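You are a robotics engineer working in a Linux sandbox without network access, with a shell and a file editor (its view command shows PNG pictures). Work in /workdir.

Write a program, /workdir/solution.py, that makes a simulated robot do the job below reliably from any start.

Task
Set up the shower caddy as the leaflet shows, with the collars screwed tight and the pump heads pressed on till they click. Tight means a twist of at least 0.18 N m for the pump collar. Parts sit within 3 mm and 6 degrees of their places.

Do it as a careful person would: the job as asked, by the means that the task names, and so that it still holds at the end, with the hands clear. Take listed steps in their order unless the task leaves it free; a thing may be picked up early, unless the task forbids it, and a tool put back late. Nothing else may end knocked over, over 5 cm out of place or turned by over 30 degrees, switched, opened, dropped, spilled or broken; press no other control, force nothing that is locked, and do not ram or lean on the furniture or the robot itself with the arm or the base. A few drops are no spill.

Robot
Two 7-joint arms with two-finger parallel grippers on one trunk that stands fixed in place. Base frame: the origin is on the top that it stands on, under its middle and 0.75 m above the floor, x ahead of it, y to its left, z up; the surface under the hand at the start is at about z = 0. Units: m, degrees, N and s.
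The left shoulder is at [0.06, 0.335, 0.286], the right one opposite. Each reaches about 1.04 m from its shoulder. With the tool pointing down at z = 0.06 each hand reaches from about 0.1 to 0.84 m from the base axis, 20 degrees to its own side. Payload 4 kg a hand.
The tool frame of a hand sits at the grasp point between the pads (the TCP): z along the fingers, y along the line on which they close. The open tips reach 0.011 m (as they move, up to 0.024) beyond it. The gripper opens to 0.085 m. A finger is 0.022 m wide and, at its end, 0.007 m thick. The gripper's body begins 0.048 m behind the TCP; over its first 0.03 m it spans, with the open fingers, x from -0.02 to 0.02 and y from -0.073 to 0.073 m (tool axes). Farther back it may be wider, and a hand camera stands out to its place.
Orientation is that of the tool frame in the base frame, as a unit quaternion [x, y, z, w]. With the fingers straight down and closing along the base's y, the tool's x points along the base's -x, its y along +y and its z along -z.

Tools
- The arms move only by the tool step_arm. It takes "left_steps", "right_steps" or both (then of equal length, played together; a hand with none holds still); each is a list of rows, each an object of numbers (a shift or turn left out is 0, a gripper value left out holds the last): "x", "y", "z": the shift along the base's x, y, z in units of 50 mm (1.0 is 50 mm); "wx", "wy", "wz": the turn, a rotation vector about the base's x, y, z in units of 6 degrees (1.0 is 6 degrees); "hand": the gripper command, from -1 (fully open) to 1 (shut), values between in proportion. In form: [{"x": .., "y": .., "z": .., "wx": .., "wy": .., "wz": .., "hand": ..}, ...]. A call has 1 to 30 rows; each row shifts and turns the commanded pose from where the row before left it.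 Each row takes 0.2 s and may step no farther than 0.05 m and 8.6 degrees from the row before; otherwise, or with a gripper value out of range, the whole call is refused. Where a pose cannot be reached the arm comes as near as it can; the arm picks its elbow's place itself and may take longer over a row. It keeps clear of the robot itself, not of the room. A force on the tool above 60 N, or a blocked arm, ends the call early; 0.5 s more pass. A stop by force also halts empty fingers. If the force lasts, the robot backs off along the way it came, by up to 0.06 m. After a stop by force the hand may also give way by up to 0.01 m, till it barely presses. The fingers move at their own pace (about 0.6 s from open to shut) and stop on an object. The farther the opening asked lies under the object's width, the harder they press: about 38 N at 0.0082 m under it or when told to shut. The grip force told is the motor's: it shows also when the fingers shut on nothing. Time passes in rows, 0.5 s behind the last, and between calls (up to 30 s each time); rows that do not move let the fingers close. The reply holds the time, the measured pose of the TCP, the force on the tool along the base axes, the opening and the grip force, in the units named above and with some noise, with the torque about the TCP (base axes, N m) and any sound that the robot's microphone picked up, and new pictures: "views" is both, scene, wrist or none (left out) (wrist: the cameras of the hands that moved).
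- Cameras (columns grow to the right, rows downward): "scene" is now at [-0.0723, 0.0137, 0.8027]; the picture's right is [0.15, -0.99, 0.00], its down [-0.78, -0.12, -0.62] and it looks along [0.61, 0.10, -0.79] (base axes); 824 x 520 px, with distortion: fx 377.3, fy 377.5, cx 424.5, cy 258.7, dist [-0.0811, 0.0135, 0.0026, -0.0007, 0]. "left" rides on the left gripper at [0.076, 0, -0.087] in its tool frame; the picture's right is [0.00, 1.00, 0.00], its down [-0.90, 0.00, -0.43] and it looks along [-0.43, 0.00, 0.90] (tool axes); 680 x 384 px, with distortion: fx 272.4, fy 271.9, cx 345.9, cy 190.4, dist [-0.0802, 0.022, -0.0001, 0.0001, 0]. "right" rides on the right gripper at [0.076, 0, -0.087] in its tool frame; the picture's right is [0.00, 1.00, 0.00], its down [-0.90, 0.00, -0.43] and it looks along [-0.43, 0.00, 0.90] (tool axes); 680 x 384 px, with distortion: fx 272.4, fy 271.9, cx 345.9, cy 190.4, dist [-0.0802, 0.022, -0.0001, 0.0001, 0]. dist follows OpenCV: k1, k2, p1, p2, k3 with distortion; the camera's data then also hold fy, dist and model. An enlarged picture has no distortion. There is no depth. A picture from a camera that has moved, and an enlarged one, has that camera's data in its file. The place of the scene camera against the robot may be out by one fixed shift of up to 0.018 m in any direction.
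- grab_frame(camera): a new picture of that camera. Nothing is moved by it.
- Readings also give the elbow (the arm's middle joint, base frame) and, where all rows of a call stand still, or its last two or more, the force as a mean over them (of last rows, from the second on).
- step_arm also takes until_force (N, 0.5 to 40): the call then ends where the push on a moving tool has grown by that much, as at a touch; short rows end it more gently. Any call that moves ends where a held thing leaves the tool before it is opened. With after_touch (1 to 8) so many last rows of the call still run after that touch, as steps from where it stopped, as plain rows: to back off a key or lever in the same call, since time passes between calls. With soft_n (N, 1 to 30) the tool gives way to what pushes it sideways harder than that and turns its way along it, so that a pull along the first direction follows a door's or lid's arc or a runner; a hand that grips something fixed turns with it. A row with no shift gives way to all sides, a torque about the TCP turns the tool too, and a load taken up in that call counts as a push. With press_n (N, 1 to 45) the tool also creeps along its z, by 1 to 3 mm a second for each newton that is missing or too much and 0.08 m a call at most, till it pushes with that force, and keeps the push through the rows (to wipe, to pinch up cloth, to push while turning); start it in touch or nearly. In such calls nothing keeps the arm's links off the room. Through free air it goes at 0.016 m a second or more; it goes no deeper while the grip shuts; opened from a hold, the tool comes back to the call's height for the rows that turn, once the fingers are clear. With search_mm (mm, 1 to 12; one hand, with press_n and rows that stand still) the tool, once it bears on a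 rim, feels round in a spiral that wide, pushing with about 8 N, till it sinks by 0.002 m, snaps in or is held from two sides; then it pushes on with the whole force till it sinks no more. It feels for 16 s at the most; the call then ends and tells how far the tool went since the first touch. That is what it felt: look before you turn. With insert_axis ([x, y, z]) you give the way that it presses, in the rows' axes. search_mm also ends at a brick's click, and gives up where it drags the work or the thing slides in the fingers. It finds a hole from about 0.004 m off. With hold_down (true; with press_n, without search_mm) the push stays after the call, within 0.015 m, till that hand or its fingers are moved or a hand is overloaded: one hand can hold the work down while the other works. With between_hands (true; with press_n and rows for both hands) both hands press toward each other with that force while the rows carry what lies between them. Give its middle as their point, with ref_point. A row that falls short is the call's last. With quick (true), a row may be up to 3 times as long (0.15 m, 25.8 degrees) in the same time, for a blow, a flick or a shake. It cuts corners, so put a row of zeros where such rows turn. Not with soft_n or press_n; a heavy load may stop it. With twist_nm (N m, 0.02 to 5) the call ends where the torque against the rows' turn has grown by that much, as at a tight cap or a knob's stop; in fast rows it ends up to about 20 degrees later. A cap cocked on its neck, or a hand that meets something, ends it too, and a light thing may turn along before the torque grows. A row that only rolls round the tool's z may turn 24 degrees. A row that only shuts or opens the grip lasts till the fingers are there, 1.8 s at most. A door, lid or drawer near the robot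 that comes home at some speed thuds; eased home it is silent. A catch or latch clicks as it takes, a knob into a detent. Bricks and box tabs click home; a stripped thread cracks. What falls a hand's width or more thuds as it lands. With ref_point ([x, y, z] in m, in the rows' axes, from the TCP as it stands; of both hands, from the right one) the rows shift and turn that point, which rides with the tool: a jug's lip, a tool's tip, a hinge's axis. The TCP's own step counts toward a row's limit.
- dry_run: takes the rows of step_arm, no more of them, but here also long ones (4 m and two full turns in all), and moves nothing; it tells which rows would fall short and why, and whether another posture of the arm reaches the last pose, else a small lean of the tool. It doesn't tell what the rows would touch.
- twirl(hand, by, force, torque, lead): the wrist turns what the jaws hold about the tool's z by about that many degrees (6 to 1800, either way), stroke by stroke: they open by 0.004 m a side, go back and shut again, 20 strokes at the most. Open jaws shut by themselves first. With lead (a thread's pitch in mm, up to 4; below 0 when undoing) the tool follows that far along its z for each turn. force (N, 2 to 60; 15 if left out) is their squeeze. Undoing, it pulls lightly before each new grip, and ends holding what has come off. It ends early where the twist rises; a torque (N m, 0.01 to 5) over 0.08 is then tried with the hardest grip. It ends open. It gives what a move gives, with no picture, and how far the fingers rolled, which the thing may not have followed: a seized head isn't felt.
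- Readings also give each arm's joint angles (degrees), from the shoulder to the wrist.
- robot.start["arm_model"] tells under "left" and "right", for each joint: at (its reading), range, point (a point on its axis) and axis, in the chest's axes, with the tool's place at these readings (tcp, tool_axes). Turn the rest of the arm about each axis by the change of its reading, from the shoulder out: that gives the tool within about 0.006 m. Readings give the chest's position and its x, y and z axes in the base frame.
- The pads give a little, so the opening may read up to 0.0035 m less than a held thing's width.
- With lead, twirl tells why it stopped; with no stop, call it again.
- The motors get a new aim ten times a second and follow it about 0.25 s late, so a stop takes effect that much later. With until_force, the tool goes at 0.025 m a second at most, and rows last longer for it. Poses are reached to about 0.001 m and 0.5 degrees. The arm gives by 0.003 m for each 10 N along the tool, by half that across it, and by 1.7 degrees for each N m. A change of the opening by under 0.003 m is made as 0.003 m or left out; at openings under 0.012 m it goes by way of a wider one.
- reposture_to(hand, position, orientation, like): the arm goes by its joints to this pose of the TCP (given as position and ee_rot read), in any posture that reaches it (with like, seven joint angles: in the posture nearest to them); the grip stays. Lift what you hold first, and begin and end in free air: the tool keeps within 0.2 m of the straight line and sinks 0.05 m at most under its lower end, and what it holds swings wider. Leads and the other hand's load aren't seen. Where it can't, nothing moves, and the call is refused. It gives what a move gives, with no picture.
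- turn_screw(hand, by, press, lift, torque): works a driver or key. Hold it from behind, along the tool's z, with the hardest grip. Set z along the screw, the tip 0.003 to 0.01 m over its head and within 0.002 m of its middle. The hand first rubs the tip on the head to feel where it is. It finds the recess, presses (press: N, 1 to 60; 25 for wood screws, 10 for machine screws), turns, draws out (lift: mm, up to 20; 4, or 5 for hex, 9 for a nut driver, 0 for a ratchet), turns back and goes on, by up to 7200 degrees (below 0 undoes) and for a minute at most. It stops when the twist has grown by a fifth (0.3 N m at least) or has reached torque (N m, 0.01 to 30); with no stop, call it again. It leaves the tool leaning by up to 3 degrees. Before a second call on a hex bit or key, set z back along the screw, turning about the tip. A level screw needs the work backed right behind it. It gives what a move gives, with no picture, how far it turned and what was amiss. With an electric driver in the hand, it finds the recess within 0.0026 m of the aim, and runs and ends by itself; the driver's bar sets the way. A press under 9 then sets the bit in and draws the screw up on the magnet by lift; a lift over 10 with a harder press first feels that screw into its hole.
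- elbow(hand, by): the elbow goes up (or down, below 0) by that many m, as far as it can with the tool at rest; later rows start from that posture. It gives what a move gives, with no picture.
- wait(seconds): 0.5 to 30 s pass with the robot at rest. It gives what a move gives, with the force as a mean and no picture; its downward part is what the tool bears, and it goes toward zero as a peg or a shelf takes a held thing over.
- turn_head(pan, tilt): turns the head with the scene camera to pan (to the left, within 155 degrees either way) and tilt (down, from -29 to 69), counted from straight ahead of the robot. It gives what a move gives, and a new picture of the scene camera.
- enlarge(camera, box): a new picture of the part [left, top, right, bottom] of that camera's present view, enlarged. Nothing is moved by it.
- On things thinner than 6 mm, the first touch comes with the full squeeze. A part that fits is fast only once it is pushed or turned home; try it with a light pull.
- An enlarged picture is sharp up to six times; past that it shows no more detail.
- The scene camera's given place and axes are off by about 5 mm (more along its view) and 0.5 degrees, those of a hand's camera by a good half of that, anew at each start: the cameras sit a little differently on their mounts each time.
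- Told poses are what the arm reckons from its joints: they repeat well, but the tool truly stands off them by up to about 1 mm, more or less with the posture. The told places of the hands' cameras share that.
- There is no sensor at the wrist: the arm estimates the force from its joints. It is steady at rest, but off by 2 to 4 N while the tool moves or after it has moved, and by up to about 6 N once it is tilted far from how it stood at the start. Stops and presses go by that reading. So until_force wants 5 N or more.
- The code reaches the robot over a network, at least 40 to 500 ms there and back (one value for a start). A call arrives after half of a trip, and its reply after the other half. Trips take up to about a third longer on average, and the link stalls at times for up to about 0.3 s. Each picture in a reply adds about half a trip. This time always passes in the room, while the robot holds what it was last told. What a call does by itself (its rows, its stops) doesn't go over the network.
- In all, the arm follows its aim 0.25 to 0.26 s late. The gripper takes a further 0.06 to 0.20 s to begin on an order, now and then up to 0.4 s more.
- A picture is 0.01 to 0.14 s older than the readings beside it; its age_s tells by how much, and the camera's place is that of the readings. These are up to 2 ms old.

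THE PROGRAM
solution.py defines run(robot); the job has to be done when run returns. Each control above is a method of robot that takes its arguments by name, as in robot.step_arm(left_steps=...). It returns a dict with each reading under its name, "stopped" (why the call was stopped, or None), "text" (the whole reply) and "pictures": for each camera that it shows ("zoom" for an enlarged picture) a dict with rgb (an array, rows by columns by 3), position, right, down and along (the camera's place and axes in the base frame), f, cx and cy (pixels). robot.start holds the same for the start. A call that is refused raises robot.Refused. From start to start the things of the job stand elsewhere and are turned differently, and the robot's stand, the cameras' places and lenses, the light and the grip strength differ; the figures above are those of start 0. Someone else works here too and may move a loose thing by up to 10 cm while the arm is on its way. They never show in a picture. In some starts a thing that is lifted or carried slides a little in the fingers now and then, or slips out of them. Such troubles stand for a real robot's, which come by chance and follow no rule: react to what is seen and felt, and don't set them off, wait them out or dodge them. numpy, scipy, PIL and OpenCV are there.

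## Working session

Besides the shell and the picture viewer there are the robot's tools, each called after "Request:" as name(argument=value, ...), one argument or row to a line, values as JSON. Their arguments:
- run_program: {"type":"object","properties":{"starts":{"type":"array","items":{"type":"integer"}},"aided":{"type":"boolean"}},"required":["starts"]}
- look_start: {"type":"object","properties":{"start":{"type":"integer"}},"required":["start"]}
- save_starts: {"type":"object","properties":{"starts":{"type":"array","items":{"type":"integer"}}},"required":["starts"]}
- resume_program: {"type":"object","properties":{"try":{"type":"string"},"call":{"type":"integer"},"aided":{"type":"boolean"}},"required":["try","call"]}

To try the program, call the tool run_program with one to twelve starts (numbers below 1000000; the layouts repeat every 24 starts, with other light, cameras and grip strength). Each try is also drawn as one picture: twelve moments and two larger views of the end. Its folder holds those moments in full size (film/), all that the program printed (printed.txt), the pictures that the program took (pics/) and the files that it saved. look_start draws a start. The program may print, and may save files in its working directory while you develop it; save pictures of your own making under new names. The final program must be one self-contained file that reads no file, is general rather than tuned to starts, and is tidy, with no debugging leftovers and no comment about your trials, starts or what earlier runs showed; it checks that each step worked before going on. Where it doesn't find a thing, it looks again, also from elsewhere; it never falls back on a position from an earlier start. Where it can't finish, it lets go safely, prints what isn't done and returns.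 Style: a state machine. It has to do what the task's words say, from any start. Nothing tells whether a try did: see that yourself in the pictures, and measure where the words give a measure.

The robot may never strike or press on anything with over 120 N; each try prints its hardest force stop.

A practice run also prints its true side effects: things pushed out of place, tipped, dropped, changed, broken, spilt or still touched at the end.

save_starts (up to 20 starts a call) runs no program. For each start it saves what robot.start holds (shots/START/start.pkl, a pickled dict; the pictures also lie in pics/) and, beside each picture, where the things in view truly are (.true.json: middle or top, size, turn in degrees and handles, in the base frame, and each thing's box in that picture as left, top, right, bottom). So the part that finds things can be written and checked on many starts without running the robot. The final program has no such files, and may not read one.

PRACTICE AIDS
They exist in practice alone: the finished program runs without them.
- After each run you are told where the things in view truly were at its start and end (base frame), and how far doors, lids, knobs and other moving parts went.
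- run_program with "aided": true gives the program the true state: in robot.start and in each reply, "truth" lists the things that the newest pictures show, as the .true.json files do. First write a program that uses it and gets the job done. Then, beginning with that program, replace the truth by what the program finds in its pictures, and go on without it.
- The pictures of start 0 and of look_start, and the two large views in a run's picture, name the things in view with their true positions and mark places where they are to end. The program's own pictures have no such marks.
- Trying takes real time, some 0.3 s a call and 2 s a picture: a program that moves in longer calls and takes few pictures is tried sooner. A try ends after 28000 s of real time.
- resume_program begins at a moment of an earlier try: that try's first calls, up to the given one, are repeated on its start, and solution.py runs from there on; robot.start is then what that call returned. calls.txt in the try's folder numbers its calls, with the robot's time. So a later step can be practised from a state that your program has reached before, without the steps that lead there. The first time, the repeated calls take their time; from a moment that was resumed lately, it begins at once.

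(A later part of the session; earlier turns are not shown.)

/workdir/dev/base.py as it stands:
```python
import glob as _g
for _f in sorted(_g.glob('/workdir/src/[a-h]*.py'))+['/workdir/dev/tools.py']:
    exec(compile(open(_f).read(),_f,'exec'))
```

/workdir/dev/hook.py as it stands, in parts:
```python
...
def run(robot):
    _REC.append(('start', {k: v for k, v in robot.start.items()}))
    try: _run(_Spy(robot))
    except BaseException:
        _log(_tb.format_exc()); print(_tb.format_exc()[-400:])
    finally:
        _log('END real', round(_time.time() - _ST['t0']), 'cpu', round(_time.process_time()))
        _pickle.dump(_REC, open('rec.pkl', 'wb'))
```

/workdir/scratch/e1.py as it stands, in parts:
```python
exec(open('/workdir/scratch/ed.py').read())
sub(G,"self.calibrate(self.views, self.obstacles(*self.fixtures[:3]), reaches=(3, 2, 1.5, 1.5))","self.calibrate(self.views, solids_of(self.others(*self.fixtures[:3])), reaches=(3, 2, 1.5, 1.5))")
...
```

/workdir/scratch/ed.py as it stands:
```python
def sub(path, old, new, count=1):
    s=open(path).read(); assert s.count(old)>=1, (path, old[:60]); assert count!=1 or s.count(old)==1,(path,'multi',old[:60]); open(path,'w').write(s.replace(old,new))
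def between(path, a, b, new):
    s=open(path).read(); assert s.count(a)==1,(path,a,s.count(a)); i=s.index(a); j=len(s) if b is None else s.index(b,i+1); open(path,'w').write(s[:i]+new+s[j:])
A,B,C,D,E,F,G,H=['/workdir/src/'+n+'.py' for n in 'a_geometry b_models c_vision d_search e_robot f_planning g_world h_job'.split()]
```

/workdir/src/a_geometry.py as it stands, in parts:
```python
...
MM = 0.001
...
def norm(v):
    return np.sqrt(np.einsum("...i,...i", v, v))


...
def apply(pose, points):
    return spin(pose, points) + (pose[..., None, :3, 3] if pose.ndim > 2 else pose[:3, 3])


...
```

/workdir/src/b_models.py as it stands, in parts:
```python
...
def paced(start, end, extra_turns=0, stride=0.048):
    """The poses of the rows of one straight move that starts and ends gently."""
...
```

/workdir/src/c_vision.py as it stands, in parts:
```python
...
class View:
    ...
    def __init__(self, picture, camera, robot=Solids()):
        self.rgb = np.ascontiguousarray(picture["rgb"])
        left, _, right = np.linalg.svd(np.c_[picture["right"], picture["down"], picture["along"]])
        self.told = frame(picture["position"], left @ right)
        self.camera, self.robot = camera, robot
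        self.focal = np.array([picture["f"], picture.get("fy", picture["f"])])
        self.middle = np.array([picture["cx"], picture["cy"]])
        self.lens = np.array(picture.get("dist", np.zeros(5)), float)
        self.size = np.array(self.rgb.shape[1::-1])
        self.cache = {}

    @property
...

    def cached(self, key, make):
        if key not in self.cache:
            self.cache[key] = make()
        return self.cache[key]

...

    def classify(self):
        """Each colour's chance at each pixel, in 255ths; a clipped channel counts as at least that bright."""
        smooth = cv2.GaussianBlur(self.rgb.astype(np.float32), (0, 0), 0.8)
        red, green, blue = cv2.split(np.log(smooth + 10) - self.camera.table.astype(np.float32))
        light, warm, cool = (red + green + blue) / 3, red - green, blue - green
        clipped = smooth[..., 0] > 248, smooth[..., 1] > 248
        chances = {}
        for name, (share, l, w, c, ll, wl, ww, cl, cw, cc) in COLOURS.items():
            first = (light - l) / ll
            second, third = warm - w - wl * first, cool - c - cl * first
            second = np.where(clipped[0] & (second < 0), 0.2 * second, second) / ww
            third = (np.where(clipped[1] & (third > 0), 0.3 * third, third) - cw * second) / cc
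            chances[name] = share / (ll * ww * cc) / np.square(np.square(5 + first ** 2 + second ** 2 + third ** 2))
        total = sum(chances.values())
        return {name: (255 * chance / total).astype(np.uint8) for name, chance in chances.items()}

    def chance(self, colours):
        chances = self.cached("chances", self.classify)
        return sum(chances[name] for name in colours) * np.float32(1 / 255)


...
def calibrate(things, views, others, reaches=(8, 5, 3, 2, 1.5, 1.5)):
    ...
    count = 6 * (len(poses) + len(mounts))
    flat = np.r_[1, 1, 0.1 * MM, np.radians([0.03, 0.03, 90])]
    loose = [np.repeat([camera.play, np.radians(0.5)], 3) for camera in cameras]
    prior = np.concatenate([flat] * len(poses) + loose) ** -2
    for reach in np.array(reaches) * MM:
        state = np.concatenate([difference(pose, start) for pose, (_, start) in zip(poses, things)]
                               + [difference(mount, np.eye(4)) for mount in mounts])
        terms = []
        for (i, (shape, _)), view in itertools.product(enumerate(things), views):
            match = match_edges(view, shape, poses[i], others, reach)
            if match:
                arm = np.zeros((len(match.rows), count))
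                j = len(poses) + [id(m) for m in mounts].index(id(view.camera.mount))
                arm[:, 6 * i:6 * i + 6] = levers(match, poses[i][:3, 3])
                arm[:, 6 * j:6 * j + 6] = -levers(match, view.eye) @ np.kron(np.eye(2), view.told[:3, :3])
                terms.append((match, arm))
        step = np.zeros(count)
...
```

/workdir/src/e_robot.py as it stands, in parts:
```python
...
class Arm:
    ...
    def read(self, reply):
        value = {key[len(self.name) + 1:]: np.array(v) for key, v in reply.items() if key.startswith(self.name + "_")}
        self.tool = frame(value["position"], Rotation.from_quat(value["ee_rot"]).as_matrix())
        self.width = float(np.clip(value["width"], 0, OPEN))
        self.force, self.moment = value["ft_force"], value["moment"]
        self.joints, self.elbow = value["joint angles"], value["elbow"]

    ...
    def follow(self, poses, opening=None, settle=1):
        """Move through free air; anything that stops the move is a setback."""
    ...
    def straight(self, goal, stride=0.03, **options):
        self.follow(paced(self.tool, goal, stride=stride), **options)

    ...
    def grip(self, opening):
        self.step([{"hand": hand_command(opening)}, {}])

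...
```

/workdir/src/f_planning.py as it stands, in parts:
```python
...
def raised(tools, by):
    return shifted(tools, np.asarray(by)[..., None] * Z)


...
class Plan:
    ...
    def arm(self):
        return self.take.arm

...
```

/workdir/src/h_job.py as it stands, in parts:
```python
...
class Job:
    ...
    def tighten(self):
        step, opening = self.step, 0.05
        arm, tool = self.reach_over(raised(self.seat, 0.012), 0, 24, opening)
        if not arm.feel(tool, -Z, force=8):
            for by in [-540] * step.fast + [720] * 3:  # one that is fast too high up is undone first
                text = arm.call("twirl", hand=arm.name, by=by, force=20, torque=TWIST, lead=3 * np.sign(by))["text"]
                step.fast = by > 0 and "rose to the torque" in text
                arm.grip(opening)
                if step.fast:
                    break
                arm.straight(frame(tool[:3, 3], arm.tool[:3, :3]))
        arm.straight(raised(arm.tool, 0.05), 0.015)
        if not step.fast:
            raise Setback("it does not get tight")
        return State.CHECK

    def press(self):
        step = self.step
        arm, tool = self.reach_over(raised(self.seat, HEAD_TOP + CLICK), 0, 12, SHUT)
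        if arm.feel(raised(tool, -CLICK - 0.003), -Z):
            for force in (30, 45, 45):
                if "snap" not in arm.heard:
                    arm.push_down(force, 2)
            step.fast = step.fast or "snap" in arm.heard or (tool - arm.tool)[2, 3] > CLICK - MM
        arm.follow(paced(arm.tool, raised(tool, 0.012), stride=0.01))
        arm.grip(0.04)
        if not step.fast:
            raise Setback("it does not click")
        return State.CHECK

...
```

```bash
cd /workdir; cat src/f_planning.py
```

```text
# ------------------------------------------------------------------ planning

LEANS = (0, 7, 13, 17, 21, 25, 33, 42, 51, 60, 70, 80, 90, 100, 110, 120, 130, 140, 152, 166, 180)
TIGHTEST = 0.6  # the least share of the room that each part of the hand should have
SHUT = 0.003  # the opening at which the fingertips serve as one


def yawed(count):
    return frame(rotation=turn(Z, np.arange(count) * 360 / count))


def backed(tools, by):
    return shifted(tools, -np.asarray(by)[..., None] * tools[..., :3, 2])


def raised(tools, by):
    return shifted(tools, np.asarray(by)[..., None] * Z)


@dataclass
class Grip:
    """One way to hold a part."""
    tool: np.ndarray  # in the part's frame
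    width: float
    cost: float
    depth: float = 0.0  # how far the fingers reach past the part's nearest point


def grips(point, width, yaws, reach, spots, cost=0.0, axes=np.eye(3)):
    """Grips about a point (mm), leaning up to reach degrees; spots: (across, from the tip, cost) on the pad."""
    leans = sorted({wrapped(sign * lean) for lean in LEANS for sign in (-1, 1) if lean <= reach})
    return [Grip(frame(np.array(point) * MM, axes @ turn(Z, yaw) @ DOWN @ turn(Y, lean))
                 @ at(across, 0, inset - tip_reach(width * MM) / MM), width * MM, cost + extra + min(abs(lean), 90) / 60)
            for yaw, lean, (across, inset, extra) in itertools.product(yaws, leans, spots)]


@dataclass
class Kind:
    """How one kind of part is handled."""
    name: str
    shape: Shape
    symmetries: np.ndarray
    grips: list  # those with which it may be put in its place
    pickups: list  # further ones, to take it as it lies and hand it over
    lift: float = 0.035  # straight up, to get it out of any holder
    wobble: float = 0.7  # degrees by which it may rock between the pads

    def __post_init__(self):
        self.grips, self.pickups = self.fitting(self.grips), self.fitting(self.pickups)

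    def fitting(self, candidates):
        """The grips in which only the pads touch the part."""
        body, kept = self.shape.hollow or self.shape.solids, []
        for grip in candidates:
            points, needs = hand_points(round(grip.width + MM, 3))
            near = points[:, 2] > -0.11
            if (body.distances(apply(grip.tool, points[near])).min(0) > 0.6 * needs[near] - 0.7 * MM).all():
                kept.append(self.measured(grip))
        return kept

    def measured(self, grip):
        cloud = apply(inverse(grip.tool), self.shape.cloud)
        grip.depth = tip_reach(grip.width) - cloud[np.abs(cloud[:, 0]) < 0.016, 2].min(initial=tip_reach(grip.width))
        return grip

    def sits(self, pose, seat):
        """Whether a part at this pose is in that seat, with room left for the error of the measurement."""
        axes = [2] if len(self.symmetries) > 4 else [0, 2]
        angles = angle_between((seat @ self.symmetries)[:, :3, axes].swapaxes(1, 2), pose[:3, axes].T)
        shift = norm(apply(pose, self.shape.middle) - apply(seat, self.shape.middle))
        return shift < 2.4 * MM and angles.max(1).min() < 4.5


def corners(inset, cost, across=5.5):
    return [(-across, inset, cost), (across, inset, cost)]


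def make_kinds():
    """The kinds of parts by name; bottles and plates have one for each colour."""
    low = [(0, 7, 0), (0, 4.5, 0.4), (0, 2.5, 0.9)] + corners(4, 0.7)
    thin = [(0, 4, 0), (0, 2.5, 0.6)] + corners(3, 0.5) + corners(1, 1.2)
    deep = [(0, 14, 0), (0, 4, 0.8), (0, -8, 2)]
    on_end = turn(X, 90)  # makes the fingers close along the part's z

    def along(make, places):
        return [grip for place in places for grip in make(place)]

    kinds = [
        Kind("tube", tube_shape(), yawed(24),
             grips((0, 0, 12), 14, [0], 140, [(0, 8, 0), (0, 5, 0.3)] + corners(5, 0.6)),
             grips((0, 0, -19), 16.3, [0], 140, [(0, 5, 0)] + corners(3, 0.4)), lift=0.115),
        Kind("collar", collar_shape(), yawed(24),
             grips((0, 0, 9.5), 33.6, [0], 180, low + corners(1, 1.5)),
             grips((0, 0, 9.2), 18.5, [0, 180], 0, [(0, 10, 0), (0, 0, 0.3), (0, -6, 0.6)], 1.5, on_end)),
        Kind("head", head_shape(), yawed(1),
             grips((0, 0, 17), 23.5, [0, 180], 100, [(0, 12, 0), (0, 7, 0.4), (0, 4, 1)])
             + grips((0, 0, 17), 23.5, [-25, 25, 155, 205], 42, [(0, 12, 0)], 0.5),
             grips((0, 0, 5), 19, [0, 180], 180, [(0, 4, 0)] + corners(3, 0.3))
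             + grips((0, 0, 9.7), 19.4, [0, 180], 180, [(0, 6, 0), (0, 1, 0.4)], 0.5, on_end)
             + along(lambda roll: grips((19, 0, 15.8), 6, [0, 180], 51, corners(3, 0) + corners(1.5, 0.4), 1,
                                        turn(X, roll)), range(0, 360, 15)), wobble=6),
        Kind("dish", dish_shape(), yawed(2),
             along(lambda y: grips((0, y, 17), 58, [90], 60, low, abs(y) / 25), (-25, -12, 0, 12, 25))
             + grips((0, 40.5, 16), 4, [0, 180], 51, low, 2.5),
             along(lambda y: grips((0, y, 6), 58, [90], 180, low[:2], 0.5), (-28, 0, 28))
             + grips((27, 0, 16), 4, [90, -90], 51, low[:2], 2)),
        Kind("grid", grid_shape(), yawed(2),
             along(lambda y: grips((0, y, 12.5), 57.7, [90], 60, thin, abs(y) / 25), (-25, -12, 0, 12, 25)),
             along(lambda y: grips((0, y, 10.5), 57.7, [90], 180, thin, 0.5), (-30, 0, 30))),
        Kind("soap", soap_shape(), np.concatenate([yawed(2), yawed(2) @ at(z=22) @ frame(rotation=DOWN)]),
             grips((0, 0, 11), 44, [90], 100, low) + grips((0, 0, 11), 70, [0], 100, low, 0.8),
             along(lambda y: grips((0, y, 11), 44, [90], 180, low[:1]), (-22, 22))
             + along(lambda y: grips((0, y, 11), 22, [0], 180, low[:1], 0.5, on_end), (-20, 0, 20))),
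        Kind("brush", brush_shape(), yawed(2),
             grips((0, 0, 74), 32, [0], 140, [(0, 10, 0), (0, 5, 0.4), (0, 0, 1)])
             + grips((0, 0, 45), 32, [0], 140, [(0, 4, 1)]) + grips((0, 0, 83), 11, [90], 100, [(0, 5, 0)], 1.5),
             grips((0, 0, 18), 32, [0], 180, [(0, 4, 0)]) + grips((0, 0, 30), 21, [90], 180, [(0, 4, 0)], 2)),
    ]
    for colour in ORDER:
        kinds.append(Kind(
            colour + " bottle", bottle_shape(colour), yawed(4),
            along(lambda z: grips((0, 0, z), 50, [0], 140, deep, abs(z - 76) / 45), (84, 76, 62, 45, 20))
            + grips((0, 0, 105), 25.2, [0, 22, 45, 68], 100, [(0, 7, 0)] + corners(6, 0), 2), []))
        kinds.append(Kind(
            colour + " plate", plate_shape(colour), yawed(2),
            along(lambda z: grips((0, 0, z), 50, [90], 140, [(0, 7, 0), (0, 3.5, 0.6), (0, 1, 2)] + corners(6, 0.4)
                                  + corners(4, 1, 7.5), abs(z - 25) / 7), (18, 25, 31)),
            grips((0, 0, 30), 3.7, [0], 60, [(0, 3, 0)], 0.5) + grips((0, 0, 8), 50, [90], 180, [(0, 4, 0), (0, 1, 1)])
            + grips((0, 0, 17), 34, [0, 180], 25, [(0, 1, 1)] + corners(0, 1.2), 0, on_end)))
    return {kind.name: kind for kind in kinds}


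class Space:
    """Clearance checks of one arm against fixed solids and the table."""

    def __init__(self, arm, solids):
        self.arm, self.kinematics, self.solids = arm, arm.kinematics, solids

    def __add__(self, solids):
        return Space(self.arm, self.solids + solids)

    def gaps(self, tools, points):
        """Distances from anything of points that ride with the tool, poses by points."""
        flat = apply(tools, points).reshape(-1, 3)
        gaps = flat[:, 2].copy()
        extents = np.einsum("nij,nj->ni", np.abs(self.solids.poses[:, :3, :3]), self.solids.halves) + 0.03
        lows, highs = self.solids.poses[:, :3, 3] - extents, self.solids.poses[:, :3, 3] + extents
        near = ((lows < flat.max(0)) & (highs > flat.min(0))).all(1)
        for group in (near & (highs[:, 2] < 0.09), near & (highs[:, 2] >= 0.09)):
            if group.any():
                close = ((flat > lows[group].min(0)) & (flat < highs[group].max(0))).all(1)
                gaps[close] = np.minimum(gaps[close], self.solids.only(group).distances(flat[close]).min(0))
        return gaps.reshape(len(tools), -1)

    def arm_gaps(self, tools, elbows=None):
        points = self.kinematics.link_points(tools, self.kinematics.elbows(tools) if elbows is None else elbows)
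        flat = points.reshape(-1, 3)
        gaps = np.minimum(self.solids.distances(flat).min(0, initial=1), flat[:, 2])
        return gaps.reshape(len(tools), -1).min(1) - 0.055

    def room(self, tools, opening):
        """The least room over the poses, as a share of what is needed; the first is tried alone, to fail fast."""
        points, needs = hand_points(round(opening, 3))
        room = (self.gaps(tools[:1], points) / needs).min()
        if room > TIGHTEST:
            room = min(room, (self.gaps(tools, points) / needs).min(), self.arm_gaps(tools[[0, -1]]).min() / 0.015)
        return room


def posture_cost(kinematics, tools):
    """Zero for easy poses, rising toward the joints' limits; inf beyond them."""
    joints, margin = kinematics.solve(tools)
    cost = np.exp(-np.maximum(margin, 0) / 8) + np.abs(joints[..., 6]) / 400 + 0.4 * np.exp(-(joints[..., 5] / 15) ** 2)
    return np.where(margin > 0, cost + np.maximum(angle_between(tools[..., :3, 2], -Z) - 20, 0) / 50, np.inf)


def crowding(room):
    return 2.5 * np.exp(1.8 * (TIGHTEST - room)) if room > TIGHTEST else np.inf


@dataclass(order=True)
class Station:
    """Where an arm takes or leaves a part."""
    cost: float
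    arm: Arm = field(compare=False)
    grip: Grip = field(compare=False)
    tool: np.ndarray = field(compare=False)
    opening: float = field(compare=False)  # to come or go with
    back: float = field(compare=False)  # the straight way along the fingers without the part
    rise: float = field(compare=False)  # the straight way up or down with it

    @property
    def clear(self):
        return backed(self.tool, self.back)

    @property
    def above(self):
        return raised(self.tool, self.rise)


@dataclass(order=True)
class Plan:
    """One arm's move of a part; after a hand-over, then is the other arm's."""
    cost: float
    part: Thing = field(compare=False)
    grasp: np.ndarray = field(compare=False)  # the tool in the part's frame
    take: Station = field(compare=False)
    leave: Station = field(compare=False)
    then: "Plan" = field(compare=False, default=None)

    @property
    def arm(self):
        return self.take.arm

    @property
    def goal(self):
        return self.leave.tool @ inverse(self.grasp)


class Stations:
    """All the tool poses for some grips on a part at some poses, checked for room when they are asked for."""

    def __init__(self, space, choices, poses, rise, margin):
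        self.space, self.choices, self.rise = space, choices, rise
        self.tools = poses @ np.array([grip.tool for grip in choices])[:, None]
        self.backs = np.array([grip.depth + margin for grip in choices])
        self.bounds = sum(posture_cost(space.kinematics, tools) for tools in
                          (self.tools, backed(self.tools, self.backs[:, None]), raised(self.tools, rise))) / 3
        self.bounds += np.array([[grip.cost / 2] for grip in choices])
        self.best = functools.lru_cache(maxsize=None)(self.cheapest)

    def checked(self, index, variant):
        """The station for one grip and pose with the best opening, or None if there is no room."""
        space, grip, tool, back = self.space, self.choices[index], self.tools[index, variant], self.backs[index]
        shut = space.room(raised(tool, np.linspace(0, self.rise, 4)), grip.width)
        best, least = None, np.inf
        for extra, cost in ((0.016, 0), (0.009, 0.4), (0.005, 1.3)) if shut > TIGHTEST else ():
            opening = round(min(grip.width + extra, OPEN), 3)
            room = min(shut, space.room(backed(tool, back * np.linspace(0, 1, 5) ** 1.5), opening))
            if cost + crowding(room) < least:
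                best, least = opening, cost + crowding(room)
            if room > 0.9 * min(shut, 2):
                break
        if best is None:
            return None
        eye = (backed(tool, back / 2) @ space.arm.mount)[:3, 3]
        hidden = space.solids.hide(eye, dome(apply(tool, tip_reach(grip.width) * Z) + 0.005 * Z, 0.018)).mean()
        return Station(self.bounds[index, variant] + least + 1.5 * hidden, space.arm, grip, tool, best, back, self.rise)

    def cheapest(self, index):
        best = None
        for variant in np.argsort(self.bounds[index]):
            if self.bounds[index, variant] >= (best.cost - 0.25 if best else np.inf):
                break
            best = min(filter(None, (best, self.checked(index, variant))), default=None)
        return best

    def each_grip(self):
        return sorted(filter(None, map(self.best, range(len(self.choices)))))

    def each_pose(self):
        return sorted(filter(None, (self.checked(*where) for where in np.argwhere(np.isfinite(self.bounds)))))


def transfers(part, takes, leaves, whim=0.0, extra=0.0):
    """Plans for one arm to move a part between two sets of stations, cheapest first; whim varies the order."""
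    count = len(leaves.choices)
    extras = extra + whim * RANDOM.exponential(size=count)
    bounds = extras + takes.bounds[:count].min(1) + leaves.bounds.min(1)
    ready = []
    for index in np.argsort(bounds)[:np.isfinite(bounds).sum()]:
        while ready and ready[0].cost < bounds[index] + 0.4:
            yield heapq.heappop(ready)
        take = takes.best(index)
        leave = take and leaves.best(index)
        if leave:
            cost = extras[index] + take.cost + leave.cost
            heapq.heappush(ready, Plan(cost, part, inverse(part.pose) @ take.tool, take, leave))
    yield from sorted(ready)


def in_air(arm, grip, tool):
    """A station with nothing under the part, as for a hand-over."""
    return Station(0, arm, grip, tool, round(min(grip.width + 0.012, OPEN), 3), grip.depth + 0.025, 0)


def mutual_room(first, second):
    """The room that each of two hands on one part has, coming or going past the other, less 2 mm for errors."""
    rooms = []
    for one, other in ((first, second), (second, first)):
        solids = hand_shape(round(other.grip.width, 3)).solids.moved(other.tool)
        for opening, by in ((one.grip.width, 0), (one.opening, 0), (one.opening, 0.015), (one.opening, one.back)):
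            points, needs = hand_points(round(opening, 3))
            rooms.append(((solids.distances(apply(backed(one.tool, by), points)).min(0) - 2 * MM) / needs).min())
            if rooms[-1] < TIGHTEST:
                return 0
    return min(rooms)


def hand_overs(part, kind, takes, leaves, spaces, whim=0.0):
    """Plans in which one arm takes the part and the other puts it in its place."""
    symmetries = kind.symmetries[::max(len(kind.symmetries) // 8, 1)]
    grasps = np.reshape([symmetries @ leave.grip.tool for leave in leaves], (-1, 4, 4))
    leaves = [leave for leave in leaves for _ in symmetries]
    probes = np.array([apply(grasp, hand_probes(leave.grip.width)) for grasp, leave in zip(grasps, leaves)])
    pairs = []
    for take in takes if leaves else ():
        grasp = inverse(part.pose) @ take.tool
        solids = hand_shape(round(take.grip.width, 3)).solids.moved(grasp)
        gaps = solids.distances(probes.reshape(-1, 3)).min(0).reshape(len(probes), -1).min(1)
        pairs += [(take.cost + leaves[i].cost + 3 * np.exp(-gaps[i] / 0.008) + whim * RANDOM.exponential(),
                   take, in_air(take.arm, take.grip, grasp), in_air(leaves[i].arm, leaves[i].grip, grasps[i]), leaves[i])
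                  for i in np.argsort(-gaps)[:min((gaps > 0.005).sum(), 12)] if leaves[i].arm is not take.arm]
    for cost, take, give, receive, leave in sorted(pairs, key=lambda pair: pair[0])[:600]:
        if mutual_room(give, receive) > TIGHTEST:
            place = meeting_place(give, receive, spaces)
            if place is not None:
                then = Plan(cost, part, receive.tool, replace(receive, tool=place @ receive.tool), leave)
                yield Plan(cost, part, give.tool, take, replace(give, tool=place @ give.tool), then)


def meeting_place(give, receive, spaces):
    """A pose of the part in the air at which both arms hold it with ease, or None."""
    places = frame(RANDOM.uniform((0.3, -0.2, 0.18), (0.65, 0.2, 0.34), (2000, 3)),
                   Rotation.random(2000, RANDOM).as_matrix())
    cost = 2 * places[:, 2, 3] + sum(posture_cost(hand.arm.kinematics, places @ tool) / 2
                                     for hand in (give, receive) for tool in (hand.tool, hand.clear))
    for place in places[np.argsort(cost)[:min(np.isfinite(cost).sum(), 25)]]:
        if all(spaces[one.arm].room(place @ np.array([one.tool, one.clear]), one.opening) > 2
               and Space(one.arm, other.arm.solids_at(place @ other.tool)).arm_gaps((place @ one.tool)[None]) > 0.04
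               for one, other in ((give, receive), (receive, give))):
            return place
    return None


def resting_places(part, spot, table, around):
    """Poses in which a part could be put down on free table near a spot, the steadiest ways up first."""
    shape = part.shape
    grid = np.array(list(itertools.product(spaced(0.2, 0.8, 0.04), spaced(-0.6, 0.6, 0.04), [0.01])))
    grid = grid[(table.inset(grid) > 0.1) & (around.distances(grid).min(0) > shape.radius + 0.03)]
    rests = frame(rotation=ON_ANY_FACE) @ frame(-shape.middle)
    heights = -apply(rests, shape.hull)[..., 2].min(1)
    for i, place in itertools.product(np.argsort(heights), grid[np.argsort(norm(grid - spot))[:12:3]]):
        yield frame(np.r_[place[:2], heights[i]]) @ yawed(12) @ rests[i]


def dense(start, end, extra_turns=0):
    """Close poses along a straight move."""
    length, angle = sweep(start, end, extra_turns, np.ones(1))[1]
    return sweep(start, end, extra_turns, np.linspace(0, 1, int(length / 0.014 + angle / 6) + 2))[0]


@dataclass
class Route:
    poses: np.ndarray  # one for each row
    joints: np.ndarray  # at its end


def plan_route(space, start, joints, goal, opening, load=np.zeros((0, 3)), tries=40):
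    """A clear way between two poses, as low and direct as can be found; else None."""
    points, needs = hand_points(round(opening, 3), coarse=True)
    points, needs = np.vstack([points, load]), np.r_[needs, np.full(len(load), 2 * MM)]
    ends = np.array([start, goal])
    spare = np.minimum(np.minimum((space.gaps(ends, points) - needs).min(1), space.arm_gaps(ends)), 0.015)

    def leg(first, joints, last):
        change = difference(first, last)
        if norm(change) < 1e-4:
            return Route(np.zeros((0, 4, 4)), joints)
        plumb = norm(np.delete(change, 2)) < 1e-4
        for extra_turns in (0, -np.sign(joints[6]) * space.kinematics.side):
            tools = dense(first, last, extra_turns)
            away = np.array([norm(apply(tools, points[::40]) - apply(end, points[::40])).mean(1) for end in ends])
            wanted = np.minimum((spare[:, None] - 2 * MM + 0.15 * away).min(0), 0 if plumb and not extra_turns else 0.015)
            if len(tools) > 80 or any(((space.gaps(tools[i:i + 8], points) - needs).min(1) < wanted[i:i + 8]).any()
                                      for i in range(0, len(tools), 8)):
                return None
            tracked = space.kinematics.track(joints, tools)
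            if tracked:
                clear = (space.arm_gaps(tools, tracked[1]) > wanted).all()
                return Route(paced(first, last, extra_turns), tracked[0]) if clear else None
        return None

    def up_to(pose, height):
        return raised(pose, max(height - pose[2, 3], 0))

    def detours():
        yield []
        for height in np.arange(min(start[2, 3], goal[2, 3]) + 0.02, 0.46, 0.03):
            yield [up_to(start, height), up_to(goal, height)]
        for _ in range(tries):
            vias = [up_to(backed(end, RANDOM.uniform(0, 0.1) * RANDOM.integers(2)), RANDOM.uniform(0.05, 0.4))
                    for end in ends]
            middle = (start[:3, 3] + goal[:3, 3]) / 2 + RANDOM.normal(size=3) * 0.1
            level = frame(middle, turn(Z, RANDOM.uniform(0, 360)) @ DOWN)
            yield vias[:1] + [up_to(level, RANDOM.uniform(0.15, 0.4))] * int(RANDOM.integers(2)) + vias[1:]

    for vias in detours():
        stops, legs = [start, *vias, goal], [Route(np.zeros((0, 4, 4)), joints)]
        for first, last in zip(stops, stops[1:]):
            legs.append(leg(first, legs[-1].joints, last))
            if legs[-1] is None:
                break
        else:
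            return Route(np.concatenate([route.poses for route in legs]), legs[-1].joints)
    return None


def rehearse(plan, spaces, giver=Solids()):
    """Whether the arms get through the whole plan from where they are."""
    arm, take, leave, shape = plan.arm, plan.take, plan.leave, plan.part.shape
    space, joints = spaces[arm], arm.joints
    if not arm.load:
        crowded = space + giver + shape.solids.moved(take.tool @ inverse(plan.grasp))
        way = plan_route(crowded, arm.tool, joints, take.clear, take.opening)
        lifted = way and arm.kinematics.track(
            way.joints, np.concatenate([dense(take.clear, take.tool), dense(take.tool, take.above)]))
        if not lifted:
            return False
        joints = lifted[0]
    way = plan_route(space, take.above, joints, leave.above, take.grip.width, apply(inverse(plan.grasp), shape.cloud))
    done = way and arm.kinematics.track(
        way.joints, np.concatenate([dense(leave.above, leave.tool), dense(leave.tool, leave.clear)]))
    return bool(done) and (not plan.then or rehearse(plan.then, spaces, arm.solids_at(leave.tool)))


def drags(part, kind, spaces, table):
    """Ways to slide a part that can't be taken to where it can, under the fingertips: arm, first and last pose."""
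    cloud, middle = apply(part.pose, part.shape.cloud), part.middle
    close = cloud[norm((cloud - middle)[:, :2]) < 0.016]
    tip = np.r_[middle[:2], close[:, 2].max()]
    angles = np.array(list(itertools.product(range(0, 360, 20), (-50, -35, -20, 0, 20, 35, 50))), float)
    tools = backed(frame(tip, turn(Z, angles[:, 0]) @ DOWN @ turn(Y, angles[:, 1])), tip_reach(SHUT))
    tools = raised(tools, 0.011 * np.abs(np.sin(np.radians(angles[:, 1]))))
    shifts = np.concatenate([length * yawed(16)[:, :3, 0] for length in (0.025, 0.045, 0.08)])
    order = norm((middle + shifts)[:, :2] - (0.45, 0)) + 0.8 * norm(shifts) + RANDOM.uniform(0, 0.01, len(shifts))
    for shift, space in itertools.product(shifts[np.argsort(order)], spaces.values()):
        gaps = space.gaps(frame(np.linspace(0, 1, 6)[:, None] * shift), cloud[cloud[:, 2] > cloud[:, 2].min() + 5 * MM])
        if gaps.min() < min(gaps[0].min() - MM, 3 * MM) or table.inset(middle + shift) < part.shape.radius:
            continue
        takes = Stations(space, kind.grips + kind.pickups, shifted(part.pose, shift) @ kind.symmetries, kind.lift, 0.018)
        if not any(takes.best(index) for index in np.argsort(takes.bounds.min(1))[:60]):
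            continue
        cost = sum(posture_cost(space.kinematics, raised(ends, by))
                   for ends in (tools, shifted(tools, shift)) for by in (0, 0.025))
        for tool in tools[np.argsort(cost)[:min(np.isfinite(cost).sum(), 12)]]:
            if space.room(np.array([tool, shifted(tool, shift / 2), shifted(tool, shift)]), SHUT) > 1:
                yield space.arm, tool, shifted(tool, shift)


def viewpoints(arm, space, hiders, middle, probes, distance, slants, taken=(), variety=0.0):
    """Tool poses for a look at some points, best first, with their costs. taken: camera poses of earlier looks."""
    angles = np.array(list(itertools.product(range(0, 360, 20), slants, range(0, 360, 60))), float)
    rotations = turn(Z, angles[:, 0]) @ turn(Y, 180 - angles[:, 1]) @ turn(Z, angles[:, 2])
    cameras = frame(middle - distance * rotations[..., 2], rotations @ turn(X, -8))
    tools = cameras @ inverse(arm.mount)
    cost = posture_cost(arm.kinematics, tools) + norm(tools[:, :3, 3] - arm.tool[:3, 3])
    cost += np.abs(arm.kinematics.solve(tools)[0][:, 6] - arm.joints[6]) / 200
    cost += 30 * np.maximum(0.2 - np.minimum(tools[:, 0, 3], arm.kinematics.wrist(tools)[:, 0]), 0)
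    for pose in taken:
        cost += 4 * np.exp(-(angle_between(middle - cameras[:, :3, 3], middle - pose[:3, 3]) / 25) ** 2)
        cost += variety * np.exp(-(angle_between(cameras[:, :3, 0], pose[:3, 0]) / 70) ** 2)
    cost += np.repeat([8 * hiders.hide(eye, probes).mean() for eye in cameras[::6, :3, 3]], 6)
    points, needs = hand_points(arm.opening, coarse=True)
    for i in np.argsort(cost)[:np.isfinite(cost).sum()]:
        if min((space.gaps(tools[i, None], points) - needs).min(), space.arm_gaps(tools[i, None])[0]) > 0.012:
            yield cost[i], arm, tools[i]
```

```bash
cd /workdir; sed -n 36,68p src/d_search.py; awk -F'[][ ]' '$2>=300' runs/017_start3/log.txt | cut -c1-230 | tail -32
```

```text
def thinned(rows, count):
    return rows[RANDOM.permutation(len(rows))[:count]].astype(np.float32)


class Surroundings:
    """The known things as they bear on the search for one more."""

    def __init__(self, shape, others):
        self.doubt = 0.1 if "wood" in shape.colours else 0.5  # how much another part's colour speaks against
        self.solids = solids_of(others)
        self.alike = solids_of(t for t in others if t.shape.colours & shape.colours).grown(2 * MM)
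        self.boards = solids_of(t for t in others if "wood" in t.shape.colours)

    def heights(self, points):
        """Height of the table, or of the level thing, under each point."""
        level = self.solids.only(self.solids.poses[:, 2, 2] > 0.999)
        tops = level.poses[:, 2, 3:] + level.halves[:, 2:]
        over = (level.grown(Z).distances(points) < 0) & (tops < points[:, 2] + 0.01)
        return (over * tops).max(0, initial=0)

    def awkwardness(self, hulls):
        """How far each set of hull points floats in the air or sinks into table and boards."""
        points = hulls.reshape(-1, 3)
        gap, sunk = (np.minimum(solids.near(points, 0.01).distances(points).min(0, initial=1), points[:, 2])
                     .reshape(len(hulls), -1).min(1) for solids in (self.solids, self.boards))
        return np.clip(gap - 2 * MM, 0, 0.02) + np.maximum(-sunk - 1.5 * MM, 0)


class Patch:
    """A square cut of one view round a place, holding what speaks for a shape at two levels of blur."""
    SIZE = 128

    def __init__(self, view, shape, around, middle, radius):
[300 636s]   sight head #[299, 300] d[-0.1, 0.2, -0.0] r[-0.1, 0.0, -0.2] p0.46 (0.76:1.7/0.10:1.6) c0.48
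[301 640s]   feel met=False tool [529.1, 345.9, 50.2] y0.0 t179.8 part  F[-0.9, -0.4, 0.9]
[302 642s]   grip 0 w=0.0237
[306 649s]   held head #[305, 306] firm p0.62 loose p0.66 [-1.5, -0.0, 0.9] [-2.3, -1.4, 1.1] firm (0.76:1.6/0.07:0.4)
[306 649s]   sight caddy #[305] d[0.0, 0.2, -0.0] r[0.0, 0.0, 0.1] p0.87 (0.87:0.5) c0.60 TRUE[0.6, 0.1, -1.2] t0 y-14.0
[306 649s]   sight teal bottle #[305] d[0.5, -0.0, 0.1] r[-0.0, 0.0, 0.6] p0.85 (0.85:0.6) c0.52 TRUE[0.2, -0.5, -0.3] t0 y168.0
[307 651s]   feel met=False tool [373.4, -55.3, 187.3] y-103.4 t179.7 part [373.9, -54.5, 158.9] y-103.3 t0.1 F[-0.2, 0.1, 0.2]
[308 653s]     step_arm left {'until_force': 6} stopped in row 5 (left hand): FORCE as the tool got F [-0.7, 0.1, 1.3] w 0.0237
[308 653s]   feel met=True tool [373.6, -57.3, 180.8] y-104.0 t179.7 part [374.1, -56.6, 152.4] y-103.9 t0.2 F[-0.7, 0.1, 1.3]
[309 655s]   push (17, 1.6) {} tool [374.1, -57.6, 180.7] y-103.9 t179.4 part [374.8, -57.0, 152.3] y-103.8 t0.4 F[-3.1, 2.2, 17.1]
[310 657s]   push (3, 1) {} tool [373.5, -57.3, 180.6] y-104.0 t179.5 part [374.2, -56.6, 152.2] y-103.9 t0.3 F[-0.1, 0.5, 3.9]
[311 658s]   grip 0.04 w=0.0405
[314 660s]   sight head #[313, 314] d[0.9, 0.1, 2.0] r[2.1, 0.6, -0.6] p0.63 (0.78:1.7/0.10:0.5) c0.25
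[314 660s] STATE press
[316 666s]     step_arm left {'until_force': 6} stopped in row 9 (left hand): FORCE as the tool got F [-1.5, 0.6, 1.2] w 0.0023
[316 666s]   feel met=True tool [373.4, -55.1, 195.2] y-43.5 t179.7 part  F[-1.5, 0.6, 1.2]
[317 669s]     step_arm left {'press_n': 30, 'insert_axis': [0, 0, -1]} heard: snap F [-4.7, 6.9, 30.8] w 0.0
[317 669s]   push (30, 2) {} tool [374.8, -55.3, 187.3] y-43.4 t179.7 part  F[-4.7, 6.9, 30.8]
[318 671s]     step_arm left {} stopped in row 5 (left hand): the held thing left the tool; the commanded pose is now the measured one F [0.6, -0.8, 1.0] w 0.0016
[318 671s] SETBACK head in press : the left arm was stopped: stopped in row 5 (left hand): the held thing left the tool; the commanded pose is now the measured one
[318 671s] STATE recover
[320 671s]   sight head #[319, 320] d[0.2, -0.4, 2.8] r[-1.4, 1.3, -0.0] p0.56 (0.75:1.0/0.26:0.8) c-0.20
[322 675s]   look [0.37, -0.07, 0.15] #322 eye [0.27, -0.15, 0.36] 6s
[324 682s]     reposture_to left {}  F [-1.2, 0.9, -1.1] w 0.0851
[326 685s]   look [0.37, -0.07, 0.15] #326 eye [0.35, 0.07, 0.36] 12s
[327 685s]   note head [374.3, -56.2, 144.5] y-105.6 t0.4 p0.59 c0.12 s1.25
[327 685s] STATE inspect
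[329 689s]   look [0.49, -0.1, 0.06] #329 eye [0.56, 0.02, 0.39] 3s
[331 692s]   look [0.49, -0.1, 0.06] #331 eye [0.59, -0.27, 0.36] 4s
[333 698s]   look [0.49, -0.1, 0.06] #333 eye [0.3, 0.06, 0.31] 5s
[333 698s] STATE finish
[334 702s] END real 1033 cpu 65
```

```bash
cd /workdir; export OMP_NUM_THREADS=1 OPENBLAS_NUM_THREADS=1
cat > scratch/e2.py <<'EOF'
exec(open('/workdir/scratch/ed.py').read())
sub(H,"""        arm.follow(paced(arm.tool, raised(tool, 0.012), stride=0.01))
        arm.grip(0.04)
""","""        arm.straight(raised(tool, 0.012), 0.004, opening=0.04)
""")
sub(H,"""lead=3 * np.sign(by))["text"]""","""lead=3 if by > 0 else -3)["text"]""")
sub(F,"""    wobble: float = 0.7  # degrees by which it may rock between the pads
""","""    wobble: float = 0.7  # degrees by which it may rock between the pads
    play: float = 4 * MM  # how far to the side it may seem to be in its seat; wide where the seat confines it
""")
sub(F,"""        shift = norm(apply(pose, self.shape.middle) - apply(seat, self.shape.middle))
        return shift < 2.4 * MM and angles.max(1).min() < 4.5
""","""        shift = apply(pose, self.shape.middle) - apply(seat, self.shape.middle)
        return norm(shift[:2]) < self.play and abs(shift[2]) < 2.6 * MM and angles.max(1).min() < 4.5
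""")
sub(F,"""on_end), (-20, 0, 20))),""","""on_end), (-20, 0, 20)), play=2.2 * MM),""")
between(C,"    def cached(self, key, make):","    def classify(self):",'''    @functools.lru_cache(maxsize=14)
    def slopes(self, blur):
        """Colour gradients along x and y, as step heights relative to the local brightness."""
        smooth = cv2.GaussianBlur(self.rgb.astype(np.float32), (0, 0), blur)
        level = cv2.GaussianBlur(smooth.mean(2), (0, 0), 2 + 2 * blur)[..., None] + 30
        gain = np.float32(2.5 * np.hypot(blur, 1) / 8) / level
        return [cv2.Sobel(smooth, -1, *order) * gain for order in ((1, 0), (0, 1))]

    @functools.cached_property
''')
sub(C,"    def classify(self):","    def chances(self):")
sub(C,"""        chances = self.cached("chances", self.classify)
        return sum(chances[name] for name in colours) * np.float32(1 / 255)""","""        return sum(self.chances[name] for name in colours) * np.float32(1 / 255)""")
sub(C,"        self.cache = {}\n","")
sub(C,"for (i, (shape, _)), view in itertools.product(enumerate(things), views):","for view, (i, (shape, _)) in itertools.product(views, enumerate(things)):")
sub('/workdir/dev/hook.py',"'cpu', round(_time.process_time()))","'cpu', round(_time.process_time()), 'MB', __import__('resource').getrusage(0).ru_maxrss // 1024)")
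EOF
python3 scratch/e2.py; grep -n "\.cache\b\|classify\|cached(" src/*.py dev/*.py; cat dev/t4.py dev/t5.py dev/data.py; free -m; df -h /workdir | tail -1; du -sh runs
```

```text
exec(open('/workdir/dev/data.py').read())
t0=time.time(); K=make_kinds()
class FR:
    def __init__(s,i): s.start=pickle.load(open(f'/workdir/shots/{i}/start.pkl','rb'))
F=8
seats=[(f'{c} bottle',at(x,ROW_Y,F),.031) for c,x in zip(ORDER,BOTTLE_X)]+[('tube',at(x,ROW_Y,F+111.4),.108) for x in BOTTLE_X]+[('collar',at(x,ROW_Y,114.7),.048) for x in BOTTLE_X]+[('head',at(x,ROW_Y,144.5,-90),.019) for x in BOTTLE_X]+[(f'{c} plate',at(x,SLOT_Y,23),.016) for c,x in zip(ORDER,BOTTLE_X)]+[('dish',at(DISH_X,0,22),.017),('grid',at(DISH_X,0,37),.016),('soap',at(DISH_X,0,52),.012),('brush',at(BRUSH_X,ROW_Y,F),.031)]
def scene(i):
    rig=Rig(FR(i))
    for a in rig.arms: a.tool=a.home; a.joints=a.kinematics.solve(a.home)[0]
    A=pickle.load(open(f'/workdir/scratch/all{i}.pkl','rb'))
    names=['caddy','rack','tray','leaflet','tub']+['tube']*3+['head']*3+['teal plate','orange plate','purple plate']+[c+' bottle' for c in ORDER]+['soap','dish','grid','brush']+['collar']*3
    sh=dict(caddy=CS,rack=RS,tray=TS,leaflet=leaflet_shape(),tub=tub_shape())
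    tab=Table.__new__(Table); tab.sides=pickle.load(open('/workdir/scratch/fix.pkl','rb'))[i][2]
    return rig,[Thing(n,sh.get(n) or K[n].shape,None,p) for n,(_,p) in zip(names,A)],tab
L=lambda g:int(round(angle_between(g.tool[:3,2],-Z)))
def solve(rig,TH,tab,t,seat,entry,verbose=False):
    S=solids_of(o for o in TH if o is not t)+POST; k=K[t.name]; n=t.name; t0=time.time()
    SP={a:Space(a,S) for a in rig.arms}
    ST={a:(Stations(SP[a],k.grips+k.pickups,t.pose@k.symmetries,k.lift,.018),Stations(SP[a],k.grips,TH[0].pose@seat@k.symmetries,entry,.008)) for a in rig.arms}
    nb=0
    for p in itertools.islice(heapq.merge(*(transfers(t,*ST[a]) for a in rig.arms)),10):
        if rehearse(p,SP): return f' {n}:{p.arm.name[0]}{p.cost:.1f}/{L(p.take.grip)}'+'!'*nb if p.cost>6 or nb>1 or verbose else ''
        nb+=1
    T,Lv=([s for a in rig.arms for s in ST[a][j].each_grip()] for j in (0,1)); nh=0
    for p in itertools.islice(hand_overs(t,k,T,Lv,SP),12):
        if rehearse(p,SP): return f' {n}:HAND {p.arm.name[0]}{p.cost:.1f}/{L(p.take.grip)}w{p.take.grip.width*1000:.0f}>{L(p.leave.grip if 0 else p.then.leave.grip)}'+'!'*nh+f'({time.time()-t0:.0f}s)'
        nh+=1
    msg=f'\n   {n}:NONE{nb},{nh}(t{angle_between(t.pose[:3,2],Z):.0f} {t.middle[:2]})'
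    for a in rig.arms:
        for lab,st in zip(('take','leave'),(T,Lv)):
            ok=sorted({L(s.grip) for s in st if s.arm is a}); msg+=f' {a.name[0]}-{lab}{ok and (ok[0],ok[-1])}'
    d=next(drags(t,k,SP,tab),None)
    return msg+(f' DRAG {d[0].name} {(d[2]-d[1])[:2,3]}' if d else ' nodrag')+f'({time.time()-t0:.0f}s)'
if 't4' in sys.argv[0]:
  for i in map(int,sys.argv[1:]):
    rig,TH,tab=scene(i); done=set(); msg=''; t0=time.time()
    for n,seat,entry in seats:
        t=[t for t in TH if t.name==n and t not in done][0]
        msg+=solve(rig,TH,tab,t,seat,entry)
        t.pose=TH[0].pose@seat; done.add(t)
    print(i,msg,round(time.time()-t0),flush=True)
exec(open('/workdir/dev/t4.py').read().split('for i in map')[0].replace('; print({','; ({'))
from collections import Counter
def why(arm,kind,poses,rise,TH,t):
    sp=Space(arm,solids_of(o for o in TH if o is not t)+POST); st=Stations(sp,kind,poses,rise)
    fin=np.flatnonzero(np.isfinite(st.bounds.min(1))); ok=[i for i in fin if st.best(i)]
    msg=f'ik{len(fin)} ok{len(ok)}'
    if ok: msg+=' leans'+str(sorted({int(round(angle_between(kind.grips[i].tool[:3,2],-Z))) for i in ok})[::2])
    elif len(fin):
        best=(-9,)
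        for i in fin:
            g=kind.grips[i]
            for j in np.flatnonzero(np.isfinite(st.bounds[i])):
                tools=np.concatenate([st.tools[i,j][None],backed(st.tools[i,j],np.array([.03,.075])),shifted(st.tools[i,j],np.array([[0,0,rise]]))])
                s=min(sp.slack(tools,*hand_points(round(min(g.width+.008,OPEN),3))).min(),sp.arm_slack(tools).min())
                if s>best[0]: best=(s,tools,g)
        s,tools,g=best; pts,needs=hand_points(round(min(g.width+.008,OPEN),3))
        c=[((o.solids.distances(apply(tools,pts).reshape(-1,3)).min(0).reshape(4,-1)-needs).min(),o.name) for o in TH if o is not t]
        msg+=f' best{s*1000:.1f} {[(n,round(d*1000)) for d,n in sorted(c)[:2] if d<0.002]} arm{sp.arm_slack(tools).min()*1000:.0f}'
    return msg
for i in map(int,sys.argv[2:]):
    rig=Rig(FR(i))
    A=pickle.load(open(f'/workdir/scratch/all{i}.pkl','rb'))
    names=['caddy','rack','tray','leaflet','tub']+['tube']*3+['head']*3+['teal plate','orange plate','purple plate']+[c+' bottle' for c in ORDER]+['soap','dish','grid','brush']+['collar']*3
    sh=dict(caddy=CS,rack=RS,tray=TS,leaflet=leaflet_shape(),tub=tub_shape())
    TH=[Thing(n,sh.get(n) or K[n].shape,None,p) for n,(_,p) in zip(names,A)]; done=set()
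    for n,seat,entry in seats:
        t=[t for t in TH if t.name==n and t not in done][0]; S=solids_of(o for o in TH if o is not t)+POST; best=None
        if any(w in n for w in sys.argv[1].split(',')):
            arms=sorted(rig.arms,key=lambda a:norm(a.kinematics.shoulder-t.middle))
            for arm in arms: best=best or plan_transfer(Space(arm,S),arm,K[n],t.pose,TH[0].pose@seat@K[n].symmetries,entry,9)
            if best is None:
                for arm in arms[:1+('plate' in n)]: print(i,n,f't{angle_between(t.pose[:3,2],Z):.0f}',arm.name[0],'TAKE',why(arm,K[n],t.pose@K[n].symmetries,K[n].lift,TH,t),'| LEAVE',why(arm,K[n],TH[0].pose@seat@K[n].symmetries,entry,TH,t),flush=True)
        t.pose=TH[0].pose@seat; done.add(t)
exec(open('/workdir/dev/base.py').read())
import time
def truth_poses(T):
    g=lambda n:[t for t in T if t['name']==n]
    c=g('shower caddy')[0]; tubes=g('pump tube'); plates=g('name plate')
    cad=frame(np.r_[c['centre'][:2],0],turn(Z,c['yaw']))
    rack=frame(np.r_[np.mean([t['centre'] for t in tubes],0)[:2],0],turn(Z,heading(np.subtract(tubes[2]['centre'],tubes[0]['centre']))-90))
    tray=frame(np.r_[np.mean([t['centre'] for t in plates],0)[:2],0],turn(Z,plates[0]['yaw']-90))
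    return cad,rack,tray
def arm_solids(K,tool):
    P=K.link_points(tool[None],K.elbows(tool[None]))[0]; out=hand_shape(OPEN).solids.grown(3*MM).moved(tool)
    for p,q in((K.shoulder,P[4]),(P[4],P[11])):
        z=unit(q-p); x=unit(np.cross(z,[.3,.5,.1])); out+=Solids(frame((p+q)/2,np.c_[x,np.cross(z,x),z]),[.06,.06,norm(q-p)/2+.05],[True])
    return out
def load(i):
    L=pickle.load(open(f'/workdir/data/{i}/log.pkl','rb'))
    st=pickle.load(open(f'/workdir/shots/{i}/start.pkl','rb'))
    M={c:Camera() for c in('left','right','scene')}; V=[]
    post=Solids(frame((0,0,.15)),[.065,.065,.15],[True])+Solids(frame((0,0,.286)),[.09,.3,.06],[False])
    for l in L:
        hs=hand_shape(OPEN).solids.grown(3*MM).moved(View(l[2],None).told@inverse(l[6])) if l[1]!='scene' else sum((arm_solids(Kinematics(h,st,frame(st[h+"_position"],Rotation.from_quat(st[h+"_ee_rot"]).as_matrix())),frame((.42,.43*s,.4),np.diag([1.,-1,-1]))) for h,s in(('left',1),('right',-1))),Solids())
        v=View(l[2],M[l[1]],hs+post.only([True,False])); v.tag=l[0]; v.cam=l[1]; v.told_mount=l[6]; V.append(v)
    for c in M: M[c].balance([v for v in V if v.cam==c])
    return V,M,L[0][5]
CAL=pickle.load(open('/workdir/scratch/cal.pkl','rb'))
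CS,RS,TS=caddy_shape(),rack_shape(),tray_shape()
def loadcal(i):
    V,M,T=load(i); P,M2=CAL[i]
    for k in M: M[k].mount[:]=M2[k]
    return V,M,T,P
def loadfix(i):
    V,M,T=load(i); P,mounts,sides=pickle.load(open('/workdir/scratch/fix.pkl','rb'))[i]
    for k in M: M[k].mount[:]=mounts[k]
    TH=[Thing('caddy',CS,UPRIGHT),Thing('rack',RS,UPRIGHT),Thing('tray',TS,UPRIGHT),Thing('leaflet',leaflet_shape(),UPRIGHT),Thing('tub',tub_shape(),UPRIGHT)]
    for t,p in zip(TH,P): t.pose=p
    tab=Table.__new__(Table); tab.sides=sides
    return V,M,T,TH,tab
               total        used        free      shared  buff/cache   available
Mem:            3984         348        3526          13         332        3636
Swap:              0           0           0
/dev/vda        252G  2.5G   79G   4% /
962M	runs
```

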